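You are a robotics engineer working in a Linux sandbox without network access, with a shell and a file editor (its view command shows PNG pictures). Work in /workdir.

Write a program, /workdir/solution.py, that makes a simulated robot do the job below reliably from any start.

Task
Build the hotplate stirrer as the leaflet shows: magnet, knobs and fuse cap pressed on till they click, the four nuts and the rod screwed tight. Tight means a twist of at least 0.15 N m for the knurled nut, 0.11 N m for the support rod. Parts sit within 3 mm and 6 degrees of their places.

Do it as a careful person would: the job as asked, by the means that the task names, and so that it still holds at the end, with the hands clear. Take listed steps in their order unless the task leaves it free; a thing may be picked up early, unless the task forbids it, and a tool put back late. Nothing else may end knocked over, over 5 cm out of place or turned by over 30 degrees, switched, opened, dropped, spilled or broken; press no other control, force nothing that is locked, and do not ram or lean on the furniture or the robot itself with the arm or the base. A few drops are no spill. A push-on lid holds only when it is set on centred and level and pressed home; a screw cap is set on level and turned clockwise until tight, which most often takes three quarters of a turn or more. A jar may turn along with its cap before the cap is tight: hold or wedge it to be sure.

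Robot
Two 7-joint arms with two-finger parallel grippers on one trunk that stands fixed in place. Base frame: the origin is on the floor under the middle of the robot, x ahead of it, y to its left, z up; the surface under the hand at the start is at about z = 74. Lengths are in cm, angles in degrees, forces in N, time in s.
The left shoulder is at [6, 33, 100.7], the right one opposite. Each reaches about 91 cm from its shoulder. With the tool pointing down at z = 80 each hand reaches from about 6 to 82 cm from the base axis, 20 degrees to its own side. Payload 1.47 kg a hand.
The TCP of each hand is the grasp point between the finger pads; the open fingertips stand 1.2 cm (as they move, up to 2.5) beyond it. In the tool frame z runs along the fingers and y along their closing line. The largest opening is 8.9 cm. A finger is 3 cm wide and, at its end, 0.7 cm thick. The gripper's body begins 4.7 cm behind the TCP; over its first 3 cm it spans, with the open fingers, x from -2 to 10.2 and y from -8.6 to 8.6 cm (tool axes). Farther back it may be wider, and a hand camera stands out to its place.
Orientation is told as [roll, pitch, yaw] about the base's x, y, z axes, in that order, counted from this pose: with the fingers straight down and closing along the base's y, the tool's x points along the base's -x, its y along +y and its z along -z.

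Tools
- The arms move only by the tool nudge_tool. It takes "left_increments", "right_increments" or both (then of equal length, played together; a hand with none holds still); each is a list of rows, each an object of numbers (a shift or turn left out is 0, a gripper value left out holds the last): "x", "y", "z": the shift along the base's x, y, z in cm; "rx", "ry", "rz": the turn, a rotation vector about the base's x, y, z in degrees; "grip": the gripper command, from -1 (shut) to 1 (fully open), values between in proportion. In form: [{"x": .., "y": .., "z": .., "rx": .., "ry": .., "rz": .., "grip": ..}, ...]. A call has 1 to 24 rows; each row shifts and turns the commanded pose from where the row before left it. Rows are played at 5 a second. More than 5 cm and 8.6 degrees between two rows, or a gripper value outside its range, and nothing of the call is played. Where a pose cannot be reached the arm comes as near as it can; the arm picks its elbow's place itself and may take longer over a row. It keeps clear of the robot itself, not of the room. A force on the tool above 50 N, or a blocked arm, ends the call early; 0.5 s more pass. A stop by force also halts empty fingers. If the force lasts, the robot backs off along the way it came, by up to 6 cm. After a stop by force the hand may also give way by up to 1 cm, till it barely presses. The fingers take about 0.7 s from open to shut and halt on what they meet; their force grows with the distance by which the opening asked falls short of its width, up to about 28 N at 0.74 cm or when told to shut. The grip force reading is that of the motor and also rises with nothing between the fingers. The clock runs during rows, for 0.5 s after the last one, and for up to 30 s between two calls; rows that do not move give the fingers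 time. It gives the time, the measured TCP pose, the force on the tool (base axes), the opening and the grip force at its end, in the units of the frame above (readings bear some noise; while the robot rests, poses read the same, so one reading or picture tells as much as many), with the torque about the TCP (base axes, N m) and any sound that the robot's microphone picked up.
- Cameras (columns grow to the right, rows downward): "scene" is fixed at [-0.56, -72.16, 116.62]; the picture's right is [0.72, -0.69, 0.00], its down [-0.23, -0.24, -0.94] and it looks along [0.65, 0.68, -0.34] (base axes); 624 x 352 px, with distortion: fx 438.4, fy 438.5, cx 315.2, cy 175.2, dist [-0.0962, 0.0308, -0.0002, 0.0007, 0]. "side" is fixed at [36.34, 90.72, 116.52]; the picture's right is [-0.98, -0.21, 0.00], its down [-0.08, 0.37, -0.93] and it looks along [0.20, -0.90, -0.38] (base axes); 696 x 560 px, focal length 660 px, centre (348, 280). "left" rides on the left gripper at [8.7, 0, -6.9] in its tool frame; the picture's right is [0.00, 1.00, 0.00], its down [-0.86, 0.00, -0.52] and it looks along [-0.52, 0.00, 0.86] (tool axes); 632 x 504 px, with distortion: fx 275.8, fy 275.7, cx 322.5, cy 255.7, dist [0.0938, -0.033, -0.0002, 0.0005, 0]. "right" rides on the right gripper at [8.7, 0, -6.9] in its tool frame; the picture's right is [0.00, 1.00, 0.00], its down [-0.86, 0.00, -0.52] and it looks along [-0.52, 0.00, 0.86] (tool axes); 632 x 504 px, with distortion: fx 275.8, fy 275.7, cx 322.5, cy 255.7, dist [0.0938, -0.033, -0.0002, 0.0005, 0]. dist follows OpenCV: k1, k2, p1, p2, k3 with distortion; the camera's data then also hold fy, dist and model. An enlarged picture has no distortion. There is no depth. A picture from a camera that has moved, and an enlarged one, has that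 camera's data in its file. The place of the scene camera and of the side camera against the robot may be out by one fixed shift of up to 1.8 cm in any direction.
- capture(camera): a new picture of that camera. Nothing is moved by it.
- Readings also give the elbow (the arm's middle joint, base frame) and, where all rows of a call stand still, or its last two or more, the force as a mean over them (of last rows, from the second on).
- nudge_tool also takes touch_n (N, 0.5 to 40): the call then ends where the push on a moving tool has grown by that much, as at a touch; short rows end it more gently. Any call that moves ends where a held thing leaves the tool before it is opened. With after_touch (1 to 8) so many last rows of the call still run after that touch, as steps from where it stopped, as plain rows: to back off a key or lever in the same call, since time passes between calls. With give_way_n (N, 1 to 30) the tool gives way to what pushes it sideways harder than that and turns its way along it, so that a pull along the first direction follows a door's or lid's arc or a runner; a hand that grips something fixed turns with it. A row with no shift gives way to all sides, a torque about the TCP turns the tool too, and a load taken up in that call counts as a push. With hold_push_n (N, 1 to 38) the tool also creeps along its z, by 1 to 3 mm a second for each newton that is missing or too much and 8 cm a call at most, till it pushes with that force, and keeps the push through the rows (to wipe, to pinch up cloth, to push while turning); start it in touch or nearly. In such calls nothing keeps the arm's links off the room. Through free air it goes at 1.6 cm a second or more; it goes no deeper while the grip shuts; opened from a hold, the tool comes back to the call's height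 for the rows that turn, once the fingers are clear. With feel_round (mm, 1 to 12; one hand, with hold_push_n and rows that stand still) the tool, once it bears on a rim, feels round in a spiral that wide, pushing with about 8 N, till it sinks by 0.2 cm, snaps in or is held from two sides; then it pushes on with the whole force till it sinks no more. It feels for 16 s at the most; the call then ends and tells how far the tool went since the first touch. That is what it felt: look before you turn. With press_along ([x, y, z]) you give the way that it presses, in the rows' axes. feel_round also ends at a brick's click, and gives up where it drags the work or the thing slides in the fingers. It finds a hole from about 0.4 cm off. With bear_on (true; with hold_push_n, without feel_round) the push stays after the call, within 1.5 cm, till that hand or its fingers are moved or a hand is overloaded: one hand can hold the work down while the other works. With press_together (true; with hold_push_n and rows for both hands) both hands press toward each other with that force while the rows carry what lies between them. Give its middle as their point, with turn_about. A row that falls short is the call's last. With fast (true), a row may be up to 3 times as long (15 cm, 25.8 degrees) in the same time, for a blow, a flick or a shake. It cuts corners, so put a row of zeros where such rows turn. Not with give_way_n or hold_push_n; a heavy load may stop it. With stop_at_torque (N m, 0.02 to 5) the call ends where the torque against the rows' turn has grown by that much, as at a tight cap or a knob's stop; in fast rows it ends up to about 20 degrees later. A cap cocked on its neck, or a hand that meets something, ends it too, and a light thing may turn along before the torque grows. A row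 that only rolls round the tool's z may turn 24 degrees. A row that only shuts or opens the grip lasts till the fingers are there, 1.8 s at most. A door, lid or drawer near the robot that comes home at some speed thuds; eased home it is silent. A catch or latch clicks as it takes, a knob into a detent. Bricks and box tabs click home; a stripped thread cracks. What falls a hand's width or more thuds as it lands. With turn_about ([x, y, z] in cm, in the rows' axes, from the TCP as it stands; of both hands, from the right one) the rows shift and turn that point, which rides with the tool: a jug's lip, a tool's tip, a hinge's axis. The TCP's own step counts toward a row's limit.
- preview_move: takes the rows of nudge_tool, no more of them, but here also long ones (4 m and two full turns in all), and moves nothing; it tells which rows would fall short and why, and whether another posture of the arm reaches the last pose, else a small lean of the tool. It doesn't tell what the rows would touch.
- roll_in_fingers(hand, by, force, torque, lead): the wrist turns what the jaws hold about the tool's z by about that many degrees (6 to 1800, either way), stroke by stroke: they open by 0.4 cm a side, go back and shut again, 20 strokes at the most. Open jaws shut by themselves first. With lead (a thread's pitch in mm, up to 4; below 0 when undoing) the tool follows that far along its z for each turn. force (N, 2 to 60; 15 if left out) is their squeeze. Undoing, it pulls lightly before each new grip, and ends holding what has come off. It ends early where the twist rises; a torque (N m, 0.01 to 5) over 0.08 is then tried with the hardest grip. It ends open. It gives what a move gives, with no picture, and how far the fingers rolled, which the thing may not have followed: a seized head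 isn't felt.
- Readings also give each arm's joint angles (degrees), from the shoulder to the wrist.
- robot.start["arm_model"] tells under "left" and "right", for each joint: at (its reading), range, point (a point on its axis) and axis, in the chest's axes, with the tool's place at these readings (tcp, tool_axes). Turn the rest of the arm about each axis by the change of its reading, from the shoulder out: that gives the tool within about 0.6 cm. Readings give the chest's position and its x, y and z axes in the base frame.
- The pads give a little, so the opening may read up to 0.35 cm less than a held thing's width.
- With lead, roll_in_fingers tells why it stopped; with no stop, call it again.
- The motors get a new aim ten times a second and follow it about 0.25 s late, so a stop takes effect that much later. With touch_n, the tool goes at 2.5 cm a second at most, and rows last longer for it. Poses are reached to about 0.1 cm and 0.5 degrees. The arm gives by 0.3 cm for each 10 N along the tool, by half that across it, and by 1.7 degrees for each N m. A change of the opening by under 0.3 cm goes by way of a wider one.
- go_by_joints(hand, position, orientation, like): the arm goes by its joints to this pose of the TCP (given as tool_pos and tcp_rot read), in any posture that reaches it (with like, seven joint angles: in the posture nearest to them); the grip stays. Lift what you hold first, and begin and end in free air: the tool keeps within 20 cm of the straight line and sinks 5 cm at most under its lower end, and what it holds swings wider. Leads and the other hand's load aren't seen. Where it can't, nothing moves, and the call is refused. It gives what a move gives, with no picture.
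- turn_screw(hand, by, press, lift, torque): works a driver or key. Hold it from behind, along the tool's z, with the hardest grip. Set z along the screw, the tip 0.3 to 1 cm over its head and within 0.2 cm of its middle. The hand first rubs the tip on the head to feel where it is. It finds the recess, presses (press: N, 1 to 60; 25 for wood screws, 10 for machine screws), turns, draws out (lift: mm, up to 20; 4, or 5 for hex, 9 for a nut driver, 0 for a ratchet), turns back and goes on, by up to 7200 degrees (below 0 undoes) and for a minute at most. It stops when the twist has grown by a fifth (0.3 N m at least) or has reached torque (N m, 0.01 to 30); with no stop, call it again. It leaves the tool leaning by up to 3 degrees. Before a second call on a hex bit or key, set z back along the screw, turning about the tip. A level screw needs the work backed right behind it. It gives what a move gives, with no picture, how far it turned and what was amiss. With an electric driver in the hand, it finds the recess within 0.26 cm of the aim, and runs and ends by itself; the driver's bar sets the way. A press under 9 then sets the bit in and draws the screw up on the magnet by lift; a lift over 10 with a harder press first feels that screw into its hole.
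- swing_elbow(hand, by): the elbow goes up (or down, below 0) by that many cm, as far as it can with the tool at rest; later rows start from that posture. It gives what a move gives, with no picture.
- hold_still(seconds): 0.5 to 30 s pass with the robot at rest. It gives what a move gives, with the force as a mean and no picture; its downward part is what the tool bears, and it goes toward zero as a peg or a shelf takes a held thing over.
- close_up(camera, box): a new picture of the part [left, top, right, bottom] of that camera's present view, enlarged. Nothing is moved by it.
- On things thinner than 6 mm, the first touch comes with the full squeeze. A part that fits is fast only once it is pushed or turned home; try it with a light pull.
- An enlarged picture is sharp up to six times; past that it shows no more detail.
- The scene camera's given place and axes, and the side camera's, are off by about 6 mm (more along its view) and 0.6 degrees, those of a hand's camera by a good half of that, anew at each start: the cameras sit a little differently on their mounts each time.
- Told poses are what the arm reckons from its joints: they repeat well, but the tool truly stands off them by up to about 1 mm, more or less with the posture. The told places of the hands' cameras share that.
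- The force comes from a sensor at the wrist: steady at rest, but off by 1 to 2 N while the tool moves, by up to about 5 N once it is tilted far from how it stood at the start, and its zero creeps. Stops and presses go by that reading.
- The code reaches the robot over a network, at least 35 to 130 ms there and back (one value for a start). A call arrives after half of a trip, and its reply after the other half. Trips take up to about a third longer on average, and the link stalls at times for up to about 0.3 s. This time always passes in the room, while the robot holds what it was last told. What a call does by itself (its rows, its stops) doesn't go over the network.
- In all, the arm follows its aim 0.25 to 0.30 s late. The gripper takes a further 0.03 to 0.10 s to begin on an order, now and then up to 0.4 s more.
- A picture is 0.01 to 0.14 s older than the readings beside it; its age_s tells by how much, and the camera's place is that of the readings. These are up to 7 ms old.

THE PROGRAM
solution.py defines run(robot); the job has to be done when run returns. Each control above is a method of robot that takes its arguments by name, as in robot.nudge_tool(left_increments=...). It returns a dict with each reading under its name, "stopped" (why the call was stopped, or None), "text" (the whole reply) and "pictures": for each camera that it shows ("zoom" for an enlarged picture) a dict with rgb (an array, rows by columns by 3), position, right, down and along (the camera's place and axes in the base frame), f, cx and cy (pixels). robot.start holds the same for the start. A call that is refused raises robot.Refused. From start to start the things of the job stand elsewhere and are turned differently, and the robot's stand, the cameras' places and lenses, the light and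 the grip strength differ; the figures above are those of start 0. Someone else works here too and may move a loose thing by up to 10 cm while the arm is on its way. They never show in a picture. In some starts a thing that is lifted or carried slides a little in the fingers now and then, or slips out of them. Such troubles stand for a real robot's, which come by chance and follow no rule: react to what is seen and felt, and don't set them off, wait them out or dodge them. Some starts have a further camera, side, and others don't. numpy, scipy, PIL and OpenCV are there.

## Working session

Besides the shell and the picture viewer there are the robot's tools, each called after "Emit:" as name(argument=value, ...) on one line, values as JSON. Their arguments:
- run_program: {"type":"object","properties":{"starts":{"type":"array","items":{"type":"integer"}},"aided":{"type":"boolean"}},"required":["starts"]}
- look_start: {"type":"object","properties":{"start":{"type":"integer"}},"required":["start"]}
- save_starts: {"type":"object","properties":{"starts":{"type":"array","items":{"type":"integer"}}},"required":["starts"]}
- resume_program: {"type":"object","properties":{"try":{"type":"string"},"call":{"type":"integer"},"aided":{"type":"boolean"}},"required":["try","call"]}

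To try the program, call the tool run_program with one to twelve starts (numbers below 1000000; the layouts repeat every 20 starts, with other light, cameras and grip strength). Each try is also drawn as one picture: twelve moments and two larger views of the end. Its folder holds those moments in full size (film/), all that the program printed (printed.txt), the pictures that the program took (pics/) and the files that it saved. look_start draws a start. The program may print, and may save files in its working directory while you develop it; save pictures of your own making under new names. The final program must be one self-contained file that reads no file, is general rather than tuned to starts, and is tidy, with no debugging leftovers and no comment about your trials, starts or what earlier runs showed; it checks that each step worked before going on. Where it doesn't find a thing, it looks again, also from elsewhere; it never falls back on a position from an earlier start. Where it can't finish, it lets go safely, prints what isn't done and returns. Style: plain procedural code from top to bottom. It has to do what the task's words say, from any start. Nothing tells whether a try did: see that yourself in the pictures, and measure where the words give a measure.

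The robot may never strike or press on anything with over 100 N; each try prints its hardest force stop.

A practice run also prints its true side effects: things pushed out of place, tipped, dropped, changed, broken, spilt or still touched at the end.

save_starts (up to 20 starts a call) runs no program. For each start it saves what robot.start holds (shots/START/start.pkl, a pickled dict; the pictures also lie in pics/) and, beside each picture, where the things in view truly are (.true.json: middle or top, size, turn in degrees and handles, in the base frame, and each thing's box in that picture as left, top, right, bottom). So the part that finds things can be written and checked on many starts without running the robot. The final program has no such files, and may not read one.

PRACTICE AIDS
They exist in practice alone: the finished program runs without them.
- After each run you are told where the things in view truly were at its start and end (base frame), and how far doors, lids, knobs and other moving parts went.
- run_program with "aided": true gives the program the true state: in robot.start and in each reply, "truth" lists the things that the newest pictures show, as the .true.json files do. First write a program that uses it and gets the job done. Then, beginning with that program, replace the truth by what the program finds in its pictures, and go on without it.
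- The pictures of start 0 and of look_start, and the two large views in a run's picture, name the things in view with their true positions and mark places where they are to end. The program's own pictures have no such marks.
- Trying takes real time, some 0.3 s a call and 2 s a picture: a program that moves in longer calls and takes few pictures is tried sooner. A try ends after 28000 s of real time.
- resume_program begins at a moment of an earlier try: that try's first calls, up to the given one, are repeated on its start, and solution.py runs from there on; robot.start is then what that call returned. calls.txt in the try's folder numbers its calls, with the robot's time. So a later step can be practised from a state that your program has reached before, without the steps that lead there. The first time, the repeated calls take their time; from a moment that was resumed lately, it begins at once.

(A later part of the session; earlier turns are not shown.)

```bash
cd /workdir; wc -l src/*.py; ls runs | tail -20
```

```text
   12 src/00_head.py
   95 src/10_shapes.py
  294 src/20_fit.py
  265 src/30_find.py
   98 src/40_room.py
  237 src/50_move.py
  171 src/60_plan.py
  232 src/70_handle.py
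  134 src/80_top.py
  139 src/85_screw.py
  192 src/90_job.py
 1869 total
025_start147
025_start148
025_start151
025_start152
025_start154
025_start156
025_start157
025_start159
026_start161
026_start164
026_start165
026_start166
026_start171
026_start172
026_start174
026_start175
026_start176
026_start177
026_start178
026_start179
```

```bash
cd /workdir; cat src/00_head.py src/50_move.py
```

```text
"""Builds the hotplate stirrer from its leaflet, guided by the two hand cameras and the wrist force.

Lengths are in cm and angles in degrees. A pose is a 4 x 4 matrix in the base frame.
"""
import re
from contextlib import suppress
from itertools import product

import cv2
import numpy as np
from scipy.spatial.transform import Rotation



# ---------------------------------------------------------------- moving and looking

def note(job, reply):
    """Keeps the readings of a reply, and whether the last click heard was one that holds."""
    job['read'].update({name: value for name, value in reply.items() if name.startswith(('left_', 'right_'))})
    for sound in re.findall(r'snap|pop', ' '.join(line for line in reply['text'].split('\n') if line.startswith('heard'))):
        job['clicked'] = sound == 'snap'
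    return reply


def tool_of(job, hand):
    axes = Rotation.from_euler('xyz', job['read'][hand + '_tcp_rot'], degrees=True).as_matrix() @ DOWN
    return pose_of(job['read'][hand + '_tool_pos'], axes)


def width_of(job, hand):
    return float(np.clip(job['read'][hand + '_width'], 0, 8.88))


def grip_row(width):
    return {'grip': float(np.clip(width / 4.44 - 1, -1, 1))}


def held_by(job, hand):
    return job['held'] if job['held'] and job['held']['hand'] == hand else None


def let_fall(job, thing):
    """Notes that a thing has fallen, and lies somewhere round the place below."""
    points = surface(SHAPES[thing['kind']], 1.0, 0)
    while room_at(all_but(job, thing), carry(thing['pose'], points[:, :3]), points[:, 3]).min() > 0.3:
        thing['pose'] = shifted(thing['pose'], [0, 0, -0.25])
    thing['fallen'] = True


def play(job, hand, rows, **options):
    """Plays any number of rows. Tells whether they were stopped, and raises where a carried thing is lost."""
    held = held_by(job, hand)
    for done in range(0, len(rows), 24):
        reply = note(job, job['robot'].nudge_tool(**{hand + '_increments': rows[done:done + 24]}, **options))
        if held:
            held['thing']['pose'] = tool_of(job, hand) @ held['pose']
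            if width_of(job, hand) < held['width'] - 0.3 or 'left the tool' in (reply['stopped'] or ''):
                job['held'] = None
                let_fall(job, held['thing'])
                raise RuntimeError(f"the {held['thing']['kind']} has left the fingers")
        if reply['stopped']:
            return True
    return False


def rows_along(poses):
    steps = [np.r_[b[:3, 3] - a[:3, 3], turn_vector(b[:3, :3] @ a[:3, :3].T)] for a, b in zip(poses, poses[1:])]
    return [dict(zip(('x', 'y', 'z', 'rx', 'ry', 'rz'), map(float, step))) for step in steps]


def between(start, goal, step, angle=8.0, roll=None):
    """The poses on the straight way to a goal. The tool rolls about its z by the amount nearest to the given one."""
    swing = np.cross(start[:3, 2], goal[:3, 2])
    swing = swing / (np.linalg.norm(swing) + 1e-9) * np.degrees(np.arccos(np.clip(start[:3, 2] @ goal[:3, 2], -1, 1)))
    least = heading((turn(swing) @ start[:3, :3]).T @ goal[:3, 0])
    roll = least if roll is None else roll + wrapped(least - roll)
    shift = goal[:3, 3] - start[:3, 3]
    count = int(max(1, np.ceil(np.linalg.norm(shift) / step), np.ceil(np.hypot(roll, np.linalg.norm(swing)) / angle)))
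    return [pose_of(start[:3, 3] + share * shift, turn(share * swing) @ start[:3, :3] @ turn([0, 0, share * roll]))
            for share in np.arange(1, count + 1) / count]


def move_to(job, hand, goal, step=2.0, angle=6.0, **options):
    start = tool_of(job, hand)
    return play(job, hand, rows_along([start] + between(start, goal, step, angle)), **options)


def shift_by(job, hand, shift, step=2.0, **options):
    count = int(np.clip(np.ceil(np.linalg.norm(shift) / step), 1, 24))
    return play(job, hand, [dict(zip('xyz', map(float, np.array(shift) / count)))] * count, **options)


def settle(job, hand, goal, point=(0, 0, 0)):
    """Brings the tool to a pose, and a point of its frame above all, as nearly as the arm can."""
    for _ in range(3):
        tool = tool_of(job, hand)
        if np.linalg.norm(carry(tool, point) - carry(goal, point)) < 0.06 and off_by(tool, goal) < 0.13:
            break
        move_to(job, hand, goal)


def within_reach(job, hand, tool):
    """A pose, drawn in toward the shoulder as far as the arm's length asks."""
    for _ in range(3):
        inward = (job['shoulder'][hand] - wrist_of(job, hand, tool)) * [1, 1, 0]
        lack = np.linalg.norm(job['shoulder'][hand] - wrist_of(job, hand, tool)) - ARM_LENGTH + 0.8
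        tool = shifted(tool, max(lack, 0) * inward / np.linalg.norm(inward))
    return tool


def off_by(pose, goal):
    """How far a pose is off its goal; a degree counts as 2 mm."""
    return np.linalg.norm(pose[:3, 3] - goal[:3, 3]) + 0.2 * np.linalg.norm(turn_vector(pose[:3, :3] @ goal[:3, :3].T))


def wound_now(job, hand):
    """The hand's present winding. It lies beyond 0 or 360 where the elbow is swung to make up for it."""
    last_joint = job['read'][hand + '_joint angles'][6] + 180
    return last_joint + wrapped(winding(job, hand, tool_of(job, hand)) - last_joint)


def route(job, hand, goal, width, roll):
    """The legs of a free way to a pose: straight, or else up and across, and then down, at the lowest clear height."""
    start, held = tool_of(job, hand), held_by(job, hand)
    points = np.vstack([hand_points(opening) for opening in {width_of(job, hand), width}])
    if held:
        load = surface(SHAPES[held['thing']['kind']], 1.0, 0.2)
        points = np.vstack([points, np.column_stack([carry(held['pose'], load[:, :3]), load[:, 3]])])
    things = all_but(job, held and held['thing']) + [dict(kind='hand', pose=tool_of(job, OTHER[hand]))]
    for height in [0] + list(np.arange(max(start[2, 3], goal[2, 3]), 116, 2.5)):
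        up, over = [shifted(end, [0, 0, max(0, height - end[2, 3])]) for end in (start, goal)]
        across = [within_reach(job, hand, pose) for pose in between(up, over, 3.0, 7.5, roll)]
        if all(arm_room(job, hand, pose, points, things).min() > 1.0 for pose in across[:None if height else -1]):
            break
    rise = [within_reach(job, hand, pose) for pose in between(start, up, 3.0)] if up[2, 3] > start[2, 3] else []
    if over[2, 3] <= goal[2, 3]:
        return [rise + rise[-1:] + across + [goal]]
    return [rise + rise[-1:] + across, [within_reach(job, hand, pose) for pose in between(over, goal, 2.5)] + [goal]]


def follow(job, hand, poses, width=None):
    """Moves through some poses. Tells whether the tool got to the last one."""
    rows = rows_along([tool_of(job, hand)] + poses)
    if width is not None:
        rows[min(2, len(rows) - 1)].update(grip_row(width))
    if play(job, hand, rows):
        raise RuntimeError(f'the {hand} arm met something')
    return off_by(tool_of(job, hand), poses[-1]) < 1.0


def cramped(job, hand):
    """Whether the shoulder has turned over, or the elbow has sunk to one side."""
    joints, tool = job['read'][hand + '_joint angles'], tool_of(job, hand)
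    inward = -SIDE[hand] * heading(tool[:3, 3] - job['shoulder'][hand])
    return abs(joints[0] - inward) > 80 or (abs(joints[4]) > 80 and tilt_of(tool) > 150)


def rest_pose(job, hand, outward=25.0, wound=100.0, height=104.0):
    place = job['shoulder'][hand] * [1, 1, 0] + 56 * direction(SIDE[hand] * outward) + [0, 0, height]
    return pointing_down(job, hand, place, wound)


def ease(job, hand, goal):
    """Rises over all things, and swings the arm into its plain posture, elbow on top, on the way to a goal."""
    held, tool = held_by(job, hand), tool_of(job, hand)
    tops = [carry(thing['pose'], [0, 0, BOUNDS[thing['kind']][5]])[2] for thing in all_but(job, held and held['thing'])
            if thing['kind'] in COUNTS]
    height = max([96] + tops) + 8 if not held else max(104, max(tops) + 6 + np.linalg.norm(held['pose'][:3, 3]))
    if tool[2, 3] < height - 1:
        follow(job, hand, [within_reach(job, hand, pose) for pose in between(tool, shifted(tool, [0, 0, height - tool[2, 3]]), 3.0)])
    outward, wound = SIDE[hand] * heading(goal[:3, 3] - job['shoulder'][hand]), np.clip(winding(job, hand, goal), 15, 345)
    poses = [rest_pose(job, hand, angle, wound, height) for angle in (outward, outward / 2 + 12, 25)]
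    for pose in [pose for pose in poses[:2] if gap(pose[:3, 3], tool_of(job, OTHER[hand])[:3, 3]) > 35] + poses[2:]:
        orientation = Rotation.from_matrix(pose[:3, :3] @ DOWN).as_euler('xyz', degrees=True).tolist()
        like = np.array([-SIDE[hand] * heading(pose[:3, 3] - job['shoulder'][hand]), 20, 0, 85, 0, 75, wound - 180]).tolist()
        with suppress(job['robot'].Refused):
            return note(job, job['robot'].go_by_joints(hand=hand, position=pose[:3, 3].tolist(), orientation=orientation, like=like))
    with suppress(job['robot'].Refused):
        note(job, job['robot'].swing_elbow(hand=hand, by=20))


def travel(job, hand, goal, width=None):
    """Goes to a pose through free air, and sets the opening on the way."""
    for again in (False, True):
        if again or cramped(job, hand):
            ease(job, hand, goal)
        roll = SIDE[hand] * (wound_now(job, hand) - winding(job, hand, goal))
        legs = route(job, hand, goal, width or width_of(job, hand), roll)
        if all(follow(job, hand, leg, width) and (again or not cramped(job, hand)) for leg in legs):
            return
    raise RuntimeError(f'the {hand} arm did not get to {goal[:3, 3].round()}')


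def park(job, hand):
    goal = rest_pose(job, hand, wound=np.clip(wound_now(job, hand), 30, 330))
    if gap(tool_of(job, hand)[:3, 3], goal[:3, 3]) > 3:
        travel(job, hand, goal)


def take_turn(job, hand):
    """Gets the other hand out of this one's way."""
    job['hand'] = OTHER[hand]
    park(job, OTHER[hand])
    job['hand'] = hand


def look(job, hand, middle=None, radius=None, subject=None):
    """A view from a hand's camera: all of it, or enlarged round a point. It knows what may hide the subject."""
    lens = job['lens'][hand]
    size = np.array(lens['rgb'].shape[1::-1], float)
    centre, half = size / 2, size / 2
    if middle is not None:
        seen = local(tool_of(job, hand) @ job['camera'][hand] @ job['camera_error'][hand], middle)
        flat = seen[:2] / max(seen[2], 1.0)
        half = half * np.clip(2 * lens['f'] * radius / max(seen[2], 1.0) / size[1], 1 / 6, 1)
        centre = np.clip(lens['f'] * flat * (1 + lens['dist'][0] * min(flat @ flat, 1)) + [lens['cx'], lens['cy']], half, size - half)
    box = np.clip(np.r_[centre - half, centre + half].round(), 0, np.r_[size, size])
    picture = note(job, job['robot'].close_up(camera=hand, box=[int(edge) for edge in box]))['pictures']['zoom']
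    view = make_view(picture, job['camera_error'][hand])
    view['tool'] = make_view(picture)['camera'] @ np.linalg.inv(job['camera'][hand])
    own = dict(blocks=finger_shape(width_of(job, hand))['blocks'] + HAND_BLOCKS[:2])
    near = [thing for thing in all_but(job, subject) if middle is None or gap(thing['pose'][:3, 3], middle) < radius + 16]
    view['hidden_by'] = [(own, view['tool'])] + [(SHAPES[thing['kind']], thing['pose']) for thing in near
                                                 if not thing['kind'].endswith('mat')]
    return view


def viewpoints(job, hand, thing, distance):
    """Two free tool poses from which the hand's camera sees a thing well, and from different sides."""
    middle = middle_of(thing['kind'], thing['pose'])
    bounds = BOUNDS[thing['kind']]
    marks = carry(thing['pose'], [[0.7 * x, 0.7 * y, 0.3 + 0.6 * z] for x in bounds[:2] for y in bounds[2:4] for z in bounds[4:]])
    others = [other for other in all_but(job, thing) if gap(other['pose'][:3, 3], middle) < 22 and other['pose'][2, 3] < middle[2] + 9]
    options = []
    for lean, back, wound in product((0, 25, 50), (0, 7, 14), range(20 + 10 * (job['setbacks'] % 3), 341, 30)):
        tool = pointing_down(job, hand, middle, wound, lean) @ pose_of([0, 0, -distance - back])
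        if spare_reach(job, hand, tool) > 2:
            eye = (tool @ job['camera'][hand])[:3, 3]
            hidden = np.any([behind(SHAPES[other['kind']], other['pose'], marks, eye, 0.1) for other in others] or [[False]], 0)
            options.append((lean / 30 + back / 7 + 4 * hidden.mean(), wound, eye, tool))
    points, chosen = hand_points(width_of(job, hand)), []
    last_wound, last_eye = wound_now(job, hand), np.zeros(3)
    for _ in range(2):
        for _, wound, eye, tool in sorted(options, key=lambda option: option[0] + abs(option[1] - last_wound) / 200):
            if np.linalg.norm(eye - last_eye) > 7 and arm_room(job, hand, tool, points, job['things']).min() > 1.2:
                chosen.append(tool)
                last_wound, last_eye = wound, eye
                break
    return chosen
```

```bash
cd /workdir; cat src/60_plan.py src/70_handle.py
```

```text
# ---------------------------------------------------------------- choosing grasps and places

# Where the fingers take each kind: x and y of the spot, how low the fingertips go, the way in which they close
# (0 is along y), the width there, and the opening with which they come.
GRIPS = {
    'housing': [(-5.2, 0, 3.3, 90, 0.55, 3.1)],
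    'fuse': [(0, 0, 2.35, 0, 0.62, 2.0)], 'rod': [(0, 0, 16.0, 0, 1.0, 3.0)],
    'board': [(0, 0, 0.7, 90, 1.77, 2.9), (0, 0, 0.7, 0, 3.56, 4.8)],
    'panel': [(-0.1, 0, 0.48, 90, 2.4, 3.8), (-0.1, 0, 0.48, 0, 4.18, 5.4)],
    'motor': [(0, 0, 1.7, 0, 4.38, 5.7)], 'magnet': [(0, 0, 0.17, 0, 4.78, 6.0)], 'cap': [(0, 0, 0.5, 0, 2.06, 3.3)],
    'red knob': [(0, 0, 0.4, 0, 2.94, 4.2)], 'blue knob': [(0, 0, 0.4, 0, 2.94, 4.2)],
    'shield': [(0, 6.52, 0.28, 0, 0.15, 1.8)], 'heater': [(0, 0, 0.7, 0, 1.98, 2.7)],
    'spacer': [(0, 0, 1.0, 0, 1.6, 2.8)], 'nut': [(0, 0, 0.17, 0, 2.16, 3.3)]}
LOOSE = 0.7


def first(pair):
    return pair[0]


def like_poses(kind, pose):
    """All the poses that a thing may as well be said to have."""
    axes = [pose[:3, :3]] if kind in SYMMETRY else [upright_along(pose[:3, 2]), upright_along(-pose[:3, 2])]
    return [centred(kind, middle_of(kind, pose), base @ turn([0, 0, yaw]))
            for base in axes[:2 if kind in REVERSIBLE else 1] for yaw in range(0, 360, SYMMETRY.get(kind, 15))]


def grasps_of(kind, steepest, highest=0.0):
    """The ways to hold a kind, the plainest first. Each has the tool's pose in the thing's frame.

    Where the fingers reach below the thing's foot, it can only be set down with a drop, of the highest at most.
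    """
    leans = [lean for lean in (0, 15, -15, 35, -35, 45, -45, 55, -55) if abs(lean) <= steepest]
    slides = (0, 0.4, -0.4, 0.75, -0.75, 1.1, -1.1) if steepest else (0,)
    grasps = []
    for rank, (x, y, low, way, width, opening) in enumerate(GRIPS[kind]):
        coming, leaving = [np.vstack([hand_points(width + 0.3), hand_points(wide)]) for wide in (opening, width + LOOSE)]
        for flip, lean, slide, rise in product((0, 180) if kind in SYMMETRY else (0,), leans, slides, (0, 0.25, 0.45)):
            axes = turn([0, 0, way + flip]) @ turn([0, lean, 0]) @ DOWN
            pose = pose_of([x, y, low + rise] - axes @ [slide, 0, tip_reach(width)], axes)
            inner = carry(pose, coming[:, :3])
            drop = max(0, (coming[:, 3] - inner[:, 2]).max() + 0.02)
            if drop <= highest and distance_to(SHAPES[kind], inner).min() > 0.07:
                grasps.append(dict(cost=0.3 * rank + abs(lean) / 25 + abs(slide) + 3 * rise + 2 * drop, pose=pose, drop=drop,
                                   width=width, opening=opening, coming=coming, leaving=leaving))
    return sorted(grasps, key=lambda grasp: grasp['cost'])


def end_grasps(kind):
    """The ways to hold a round thing by its two ends, as it lies on its side."""
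    length = BOUNDS[kind][5]
    points = np.vstack([hand_points(length + 0.3), hand_points(length + 1.3)])
    ways = product([turn([side * 90, 0, 0]) @ DOWN for side in (1, -1)], (0, 0.5, -0.5, 1, -1))
    return [dict(cost=abs(slide), pose=pose_of([0, 0, length / 2] - axes @ [slide, 0, tip_reach(length) - 0.35], axes), drop=0.1,
                 width=length, opening=length + 1.3, coming=points, leaving=points) for axes, slide in ways]


def strain(job, hand, tool, wanted):
    """How awkward a tool pose is for the arm, given the winding that it would like; infinite where it is out of reach."""
    if tool[2, 2] > -0.5 or abs(tool[2, 1]) > 0.6:
        return np.inf
    spare, wound = spare_reach(job, hand, tool), winding(job, hand, tool)
    if spare < 1.2 or not 6 < wound < 350:
        return np.inf
    failures = sum(2 if off_by(tool, pose) < 5 else 0.6 * (gap(tool[:3, 3], pose[:3, 3]) < 4)
                   for other, pose in job['failed'] if other == hand)
    across = max(0, -SIDE[hand] * heading(tool[:3, 3] - job['shoulder'][hand]) - 40) / 15
    return 0.5 * max(0, 4 - spare) + max(0, abs(wound - 175) - 145) / 20 + abs(wound - wanted) / 300 + 1 + tool[2, 2] + across + failures


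def best_tool(job, hand, options, wanted, points, things, limit):
    """Of some (cost, tool pose) pairs, the one that suits the arm best and leaves it room, if that costs under a limit."""
    best = (limit, None)
    for cost, tool in sorted([(cost + strain(job, hand, tool, wanted), tool) for cost, tool in options], key=first):
        if cost >= best[0]:
            break
        if (carry(tool, points[:, :3])[:, 2] - points[:, 3]).min() > TABLE and arm_room(job, hand, tool, points, things).min() > 0:
            room = min(arm_room(job, hand, shifted(tool, back * -tool[:3, 2]), points, things).min() for back in (0.5, 3.5))
            best = min(best, (cost + 5 * max(0, 0.5 - room), tool), key=first)
    return best


def plan(job, thing, grasps, goals):
    """The cheapest way to take a thing with one of some grasps to one of some (cost, pose) goals; None if there is none."""
    kind, others = thing['kind'], all_but(job, thing)
    starts, best = like_poses(kind, thing['pose']), dict(cost=12.0)
    for grasp, hand in product(grasps, SIDE):
        cost = grasp['cost'] + 0.4 * (hand != job['hand'])
        if cost >= best['cost']:
            continue
        takes = [(cost, start @ grasp['pose']) for start in starts]
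        cost, take = best_tool(job, hand, takes, wound_now(job, hand), grasp['coming'], others, best['cost'])
        if take is None:
            continue
        wanted = 165 + 400 * SIDE[hand] if kind == 'rod' else winding(job, hand, take)
        puts = [(cost + extra, shifted(goal @ grasp['pose'], [0, 0, grasp['drop']])) for extra, goal in goals]
        cost, put = best_tool(job, hand, puts, wanted, grasp['leaving'], others, best['cost'])
        if put is not None:
            best = dict(cost=cost, hand=hand, grasp=grasp, take=take, put=put)
    return best if 'hand' in best else None


def free_places(job, thing, hands, shunned):
    """Some (cost, pose) pairs at which a thing can stand level and in the clear, where one of the hands reaches it."""
    kind, bounds = thing['kind'], BOUNDS[thing['kind']]
    cells = CHART.reshape(-1, 3)
    ground = ground_at(job, cells)
    standing = [other for other in all_but(job, thing) + shunned if not other['kind'].endswith('mat')]
    free = room_at([dict(other, pose=shifted(other['pose'], [0, 0, 9])) for other in standing], cells + [0, 0, 10], 0 * ground) > 1
    clear = 0
    for level, colour in ((TABLE, 'table'), (TABLE + MAT, 'mat')):
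        usable = (free & (ground == level)).reshape(CHART.shape[:2]) & (cv2.blur(job['chart'][colour], (3, 3)) > 0.45)
        clear = clear + 0.5 * cv2.distanceTransform(np.uint8(usable), cv2.DIST_L2, 5)
    far = np.min([np.abs(gap(cells.T, job['shoulder'][hand]) - 48) for hand in hands], 0)
    costs = 0.35 * np.maximum(0, bounds[1] + 3 - clear.ravel()) + 0.3 * np.maximum(0, far - 16) + gap(cells.T, thing['pose'][:3, 3]) / 50
    costs[(clear.ravel() < bounds[1] + 0.3) | (far > 21)] = np.inf
    rim = [[x, y, 0] for x in np.linspace(*bounds[:2], 5) for y in np.linspace(*bounds[2:4], 7)]
    places = []
    for _ in range(6):
        cell = costs.argmin()
        for yaw in range(0, 360, 30) if np.isfinite(costs[cell]) else ():
            pose = flat_pose(*cells[cell, :2], ground[cell], yaw)
            if kind not in SYMMETRY or sample(clear, 2 * (carry(pose, rim) - cells[0])[None, :, 1::-1]).min() > 0.3:
                places.append((costs[cell], pose))
        costs[gap(cells.T, cells[cell]) < 8] = np.inf
    return places


def reach_over(job, hand, point):
    """The spare reach of a hand that points down at a point."""
    return spare_reach(job, hand, pose_of(point, DOWN))


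def housing_place(job):
    """Where on the bare table the housing should stand, so that the arms reach all its seats and the top plate."""
    housing = things_of(job, 'housing')[0]
    rods = things_of(job, 'rod')
    rod_hands = [hand for hand in SIDE if hand == 'left' or (rods and reach_over(job, hand, carry(rods[0]['pose'], [0, 0, 20])) > 2.5)]
    wishes = [(rod_hands, (11.3, 5, 25.5), 4.0), (['left'], (2.1, 0, 13), 2.0), (['left'], (11.3, -5, 12), 0.7)]
    wishes += [(['right'], (x, y, 13), 0.25) for x, y in STUDS + [(-9.6, 4.6), (-9.6, -4.6)]]
    # The farther the right hand must lean to get at the top plate, the more room it needs in front of it.
    corner = np.full(2, np.inf)
    for plate in things_of(job, 'top'):
        lack = max(0, 2.5 - reach_over(job, 'right', plate['pose'][:3, 3] + [0, -7.5, 4]))
        corner = plate['pose'][:2, 3] - [min(17.5, 11.5 + 0.6 * lack), 20]
    between_mats = np.abs(CHART[0, :, 1] - housing['pose'][1, 3]) < 7
    table_edge = CHART[np.argmax(cv2.blur(job['chart']['table'][:, between_mats], (1, 5)).mean(1) > 0.5), 0, 0]
    foot = surface(dict(blocks=[(-13.3, 13.3, -8.3, 8.3, 0, 0.1)]), 2.0, 0)[:, :3]
    options = [(np.inf, housing['pose'])]
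    for x, y in product(np.arange(-18, 0.1), np.arange(-5, 5.1, 0.5)):
        pose = shifted(housing['pose'], [x, y, 0])
        if (x, y) == (0, 0) or (ground_at(job, carry(pose, foot)).max() == TABLE and carry(pose, foot)[:, 0].min() > table_edge - 2):
            cost = sum(weight * max(0, 3 - max(reach_over(job, hand, carry(pose, seat)) for hand in hands)) for hands, seat, weight in wishes)
            cost += np.maximum(0, pose[:2, 3] - corner).sum() + 0.05 * np.hypot(x, 2 * y)
            options.append((cost + ((x, y) != (0, 0)) * (0.7 + 0.4 * len(in_the_way(job, pose))), pose))
    return min(options, key=first)[1]


def in_the_way(job, place):
    """The loose things that the housing would meet, or come too near, on its way to a place."""
    start = things_of(job, 'housing')[0]['pose']
    met = []
    for thing in things_of(job, *GRIPS):
        if thing['kind'] not in ('housing', *ON_MAT):
            points = carry(thing['pose'], surface(dict(blocks=[BOUNDS[thing['kind']]]), 3.0, 0)[:, :3])
            before, after = [distance_to(SHAPES['housing'], local(pose, points)).min() for pose in (start, place)]
            if after < min(1.5, before - 0.3):
                met.append(thing)
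    return met


# ---------------------------------------------------------------- surveying

# How many there are of each kind, in the order in which they are told apart best.
COUNTS = {'housing': 1, 'top': 1, 'shield': 1, 'heater': 1, 'rod': 1, 'fuse': 1, 'board': 1, 'panel': 1, 'magnet': 1,
          'motor': 1, 'red knob': 1, 'blue knob': 1, 'nut': 4, 'cap': 1, 'spacer': 4}

# Two rounds of lookouts for the left hand, mirrored for the right: x, y, z, lean and winding.
LOOKOUTS = [[(38, 23, 104, 0, 15), (60, 23, 104, 0, 15), (60, 23, 104, 25, 15)],
            [(48, 44, 102, 0, 15), (76, 33, 101, 35, 15), (44, 6, 102, 0, 40), (68, 12, 104, 25, 170)]]


def calibrate(job, hand):
    """Finds how a hand's camera sits on its mount, from the open fingers in its picture."""
    view = make_view(job['robot'].close_up(camera=hand, box=[130, 270, 510, 504])['pictures']['zoom'])
    error, support = camera_error(dict(view, camera=job['camera'][hand]), width_of(job, hand))
    if support > job['calibrated'][hand]:
        job['camera_error'][hand], job['calibrated'][hand] = error, support


def survey(job):
    """Looks over the table with both hands, from new places each time, and lists the things that are not known yet."""
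    rounds = job['surveys']
    job['surveys'] += 1
    views = []
    for hand in SIDE:
        take_turn(job, hand)
        own = []
        for x, y, z, lean, wound in LOOKOUTS[rounds % 2]:
            aside = 5 * direction(100 * rounds) * (rounds > 1)
            travel(job, hand, within_reach(job, hand, pointing_down(job, hand, [x, y * SIDE[hand], z] + aside, wound, lean)), 8.88)
            if job['calibrated'][hand] < 0.6:
                calibrate(job, hand)
            own.append(look(job, hand))
        tint = job['tint'].setdefault(hand, table_tint(own))
        for view in own:
            sort_colours(view, tint)
            view['hidden_by'] = view['hidden_by'][:1]
        views += own
    if not things_of(job, 'plates mat') or not things_of(job, 'parts mat'):
        job['chart'] = chart_of(views)
        job['things'] += [thing for thing in find_furniture(views, job['chart']) if not things_of(job, thing['kind'])]
    for kind, count in COUNTS.items():
        missing = count - len(things_of(job, kind))
        if missing > 0:
            found = [(merit - 0.4 * sum(gap(pose[:3, 3], place) < 2 for place in job['mistaken']), pose)
                     for merit, pose in sightings(views, kind, job['things'])]
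            job['things'] += [dict(kind=kind, pose=pose) for pose in best_of(found, missing)]


def set_pose(job, thing, pose):
    """Notes where a thing is. What is built into the housing moves with it."""
    thing['pose'] = pose
    for other in job['things']:
        if thing['kind'] == 'housing' and 'seat' in other:
            other['pose'] = pose @ other['seat']


def plain_face(view, pose):
    """Whether the middle of the top plate's face is evenly light in a view, as it is if the plate is really there."""
    pixels = project(view, carry(pose, [[x, y, BOUNDS['top'][5]] for x in range(-4, 5) for y in range(-4, 5)]))[0]
    dark, light = np.percentile(sample(view['lab'], pixels[None])[0, :, 0], [20, 80])
    return dark > max(40, 0.8 * light)


def grounded(job, views, kind, pose):
    """The pose of a level thing, set down on what it stands on. Where that is sure, the camera's seat is learnt too."""
    x0, x1, y0, y1 = BOUNDS[kind][:4] + [-0.4, 0.4, -0.4, 0.4]
    levels = np.unique(ground_at(job, carry(pose, [[x, y, 0] for x in (x0, 0, x1) for y in (y0, 0, y1)])))
    near = 0.5 if len(levels) == 1 else 0.29
    if kind in ('rod', 'fuse') and levels.max() > TABLE + MAT:
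        levels, near = [TABLE + MAT], 1.1
    rise = min(np.subtract(levels, pose[2, 3]), key=abs)
    if abs(rise) > near:
        return pose
    if near != 0.5 or kind in ON_MAT:
        return fit(views, SHAPES[kind], shifted(pose, [0, 0, rise]), [0.3, 0.3, 0.001, 0.01, 0.01, 2], 0.2)[0]
    hand = job['hand']
    pose, job['certainty'][hand] = fit_with_camera(views, SHAPES[kind], shifted(pose, [0, 0, rise]), job['certainty'][hand])
    job['camera_error'][hand] = np.linalg.solve(views[0]['tool'] @ job['camera'][hand], views[0]['camera'])
    return pose


def inspect(job, thing, hands=SIDE):
    """Measures a thing from near by, from two sides. Forgets it, and tells so, if it is not there."""
    kind = thing['kind']
    middle, radius = middle_of(kind, thing['pose']), np.linalg.norm(BOUNDS[kind][1::2] * [1, 1, 0.5])
    distance = float(np.clip(9 + radius, 11, 18))
    span = min(7.0, 2.0 + radius) if thing.pop('fallen', False) else 2.0
    hands = sorted(SIDE, key=lambda hand: (hand not in hands, max(60, gap(middle, job['shoulder'][hand])) + 3 * (hand != job['hand'])))
    hand, tools = next(((hand, tools) for hand in hands if len(tools := viewpoints(job, hand, thing, distance)) == 2), (None, ()))
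    views = []
    for tool in tools:
        take_turn(job, hand)
        travel(job, hand, tool)
        views.append(look(job, hand, middle, radius + span + 0.5, thing))
    pose, support = measure(views, kind, middle, span) if views else (None, 0)
    if support > (0.4 if kind == 'housing' else 0.5) and pose[2, 3] > TABLE - 1 and (kind != 'top' or plain_face(views[0], pose)):
        pose = grounded(job, views, kind, pose) if tilt_of(pose) < 0.5 else pose
        set_pose(job, thing, right_way_round(views, kind, pose) if kind in HOLLOW else pose)
        return True
    job['things'] = all_but(job, thing)
    job['mistaken'].append(middle)
    return False


def fetch(job, kind):
    """A loose thing of a kind, freshly measured; the one last handled comes first."""
    for searches in range(5):
        if searches:
            survey(job)
        loose = [thing for thing in things_of(job, kind) if 'seat' not in thing]
        for thing in sorted(loose, key=lambda thing: (not thing.get('handled'), thing['pose'][0, 3])):
            if inspect(job, thing):
                return thing
    raise LookupError(f'no {kind} was found')


def track_housing(job, hand):
    """Measures the housing anew from where the hand is."""
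    housing = things_of(job, 'housing')[0]
    view = look(job, hand, subject=housing)
    turned = [housing['pose'] @ flat_pose(0, 0, 0, yaw) for yaw in np.arange(-4, 4.1, 0.5)]
    guesses = [housing['pose']] + best_of(scan(view, SHAPES['housing'], turned, 1.2, 0.12), 3)
    pose, support = best_fit([view], SHAPES['housing'], guesses, [0.3, 0.3, 0.001, 0.001, 0.001, 1.5], 0.25)
    if support < 0.4:
        job['housing_astray'] = True
        raise RuntimeError('the housing is not where it was')
    set_pose(job, housing, pose)


# ---------------------------------------------------------------- handling

def pick(job, thing, move):
    """Shuts the fingers on a thing, as a planned move says."""
    hand, take, grasp = move['hand'], move['take'], move['grasp']
    take_turn(job, hand)
    job['trying'] = (hand, take)
    travel(job, hand, take @ pose_of([0, 0, -3.5]), grasp['opening'])
    settle(job, hand, take @ pose_of([0, 0, -3.5]))
    thing['handled'] = True
    touched = move_to(job, hand, take, 0.35, touch_n=4)
    if touched and off_by(tool_of(job, hand), take) < 1.0:
        play(job, hand, [grip_row(grasp['width'] + 0.3)])
        touched = move_to(job, hand, take, 0.2, touch_n=4)
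    if touched:
        raise RuntimeError(f"the fingers met something at the {thing['kind']}")
    settle(job, hand, take)
    play(job, hand, [grip_row(0)])
    if not -0.45 < width_of(job, hand) - grasp['width'] < 0.25 or width_of(job, hand) < 0.02:
        raise RuntimeError(f"the fingers missed the {thing['kind']}")
    job['held'] = dict(hand=hand, thing=thing, pose=np.linalg.inv(grasp['pose']), width=width_of(job, hand))
    job['held']['origin'] = take @ job['held']['pose']
    job['trying'] = (hand, move['put'])


def lift(job):
    held = job['held']
    if shift_by(job, held['hand'], [0, 0, 2.0], 0.4, touch_n=9):
        let_go(job)
        raise RuntimeError(f"the {held['thing']['kind']} is caught")


def let_go(job):
    """Opens the fingers a little and draws them back."""
    hand = job['hand']
    kind = job['held']['thing']['kind'] if job['held'] else None
    job['held'] = None
    play(job, hand, [grip_row(width_of(job, hand) + (1.5 if kind in ('shield', 'housing') else LOOSE))])
    move_to(job, hand, within_reach(job, hand, tool_of(job, hand) @ pose_of([0, 0, -6.5 if kind == 'rod' else -4])), 1.0)


def set_down(job, put):
    """Lowers the held thing till the tool is at a pose, or till it touches, and lets go."""
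    hand = job['hand']
    travel(job, hand, shifted(put, [0, 0, 2.0]))
    settle(job, hand, shifted(put, [0, 0, 2.0]))
    shift_by(job, hand, [0, 0, -2.05], 0.15, touch_n=3)
    if job['held']['thing']['kind'] in ('rod', 'fuse') and tool_of(job, hand)[2, 3] > put[2, 3] + 0.4:
        play(job, hand, [{}] * 5, hold_push_n=4, press_along=[0, 0, -1], feel_round=3)
    let_go(job)


def set_aside(job, thing, hands, shunned=()):
    """Stands a thing upright on a free place, where one of the hands can take it from above."""
    kind, places = thing['kind'], free_places(job, thing, hands, list(shunned))
    lying = [(cost, centred(kind, carry(pose, [0, 0, BOUNDS[kind][1]]), pose[:3, :3] @ turn([0, 90, 0]))) for cost, pose in places]
    if tilt_of(thing['pose']) > 130:
        # What stands on its head gets only as far as its side in one go.
        thing['pose'], places = end_for_end(kind, thing['pose']), lying
    move = plan(job, thing, grasps_of(kind, 55, 0.55), places)
    if move is None and kind not in SYMMETRY and tilt_of(thing['pose']) > 50:
        # What lies too awkwardly to be stood up is first laid down in a better place.
        move = plan(job, thing, end_grasps(kind), [(cost, like) for cost, pose in lying[::2] for like in like_poses(kind, pose)])
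    if move is None:
        raise RuntimeError(f'the {kind} cannot be taken where it is')
    pick(job, thing, move)
    lift(job)
    set_down(job, move['put'])
    thing['set_aside'] = True


def check_hold(job):
    """Measures how the held thing sits in the fingers."""
    held = job['held']
    kind, tool = held['thing']['kind'], tool_of(job, held['hand'])
    shape, guess = SHAPES[kind], tool @ held['pose']
    view = look(job, held['hand'], middle_of(kind, guess), np.linalg.norm(BOUNDS[kind][1::2] * [1, 1, 0.5]) + 1.5, held['thing'])
    swivel = 3.0 if kind in SYMMETRY else 1.0 if kind == 'rod' else 0.2
    pose, support = fit([view], shape, guess, [0.15, 0.05, 0.04, swivel, swivel, swivel], 0.7 if kind == 'shield' else 0.2, tool[:3, :3])
    slid = [(tool @ pose_of([x, 0, z + 2], turn([0, swing, 0])) @ pose_of([0, 0, -2]) @ held['pose'])
            for x, z, swing in product((-0.3, 0, 0.3), (0, 0.3, 0.6, 1.0), (-14, -7, 0, 7, 14))]
    for guess in best_of(scan(view, shape, slid, 0.1, 0.1), 3) if support < 0.65 else ():
        other, other_support = fit([view], shape, guess, [0.3, 0.05, 0.3, swivel, 6, swivel], 0.2, tool[:3, :3])
        if other_support > support + 0.12:
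            pose, support = other, other_support
    if support < 0.35:
        raise RuntimeError(f'the {kind} is not seen in the fingers')
    held['thing']['pose'], held['pose'] = pose, np.linalg.inv(tool) @ pose


def recover(job):
    """After a setback: puts back what is held, or else draws the hand back."""
    job['setbacks'] += 1
    if job['trying']:
        job['failed'].append(job['trying'])
    job['trying'] = None
    if job['held']:
        set_down(job, job['held']['origin'] @ np.linalg.inv(job['held']['pose']))
    else:
        let_go(job)
```

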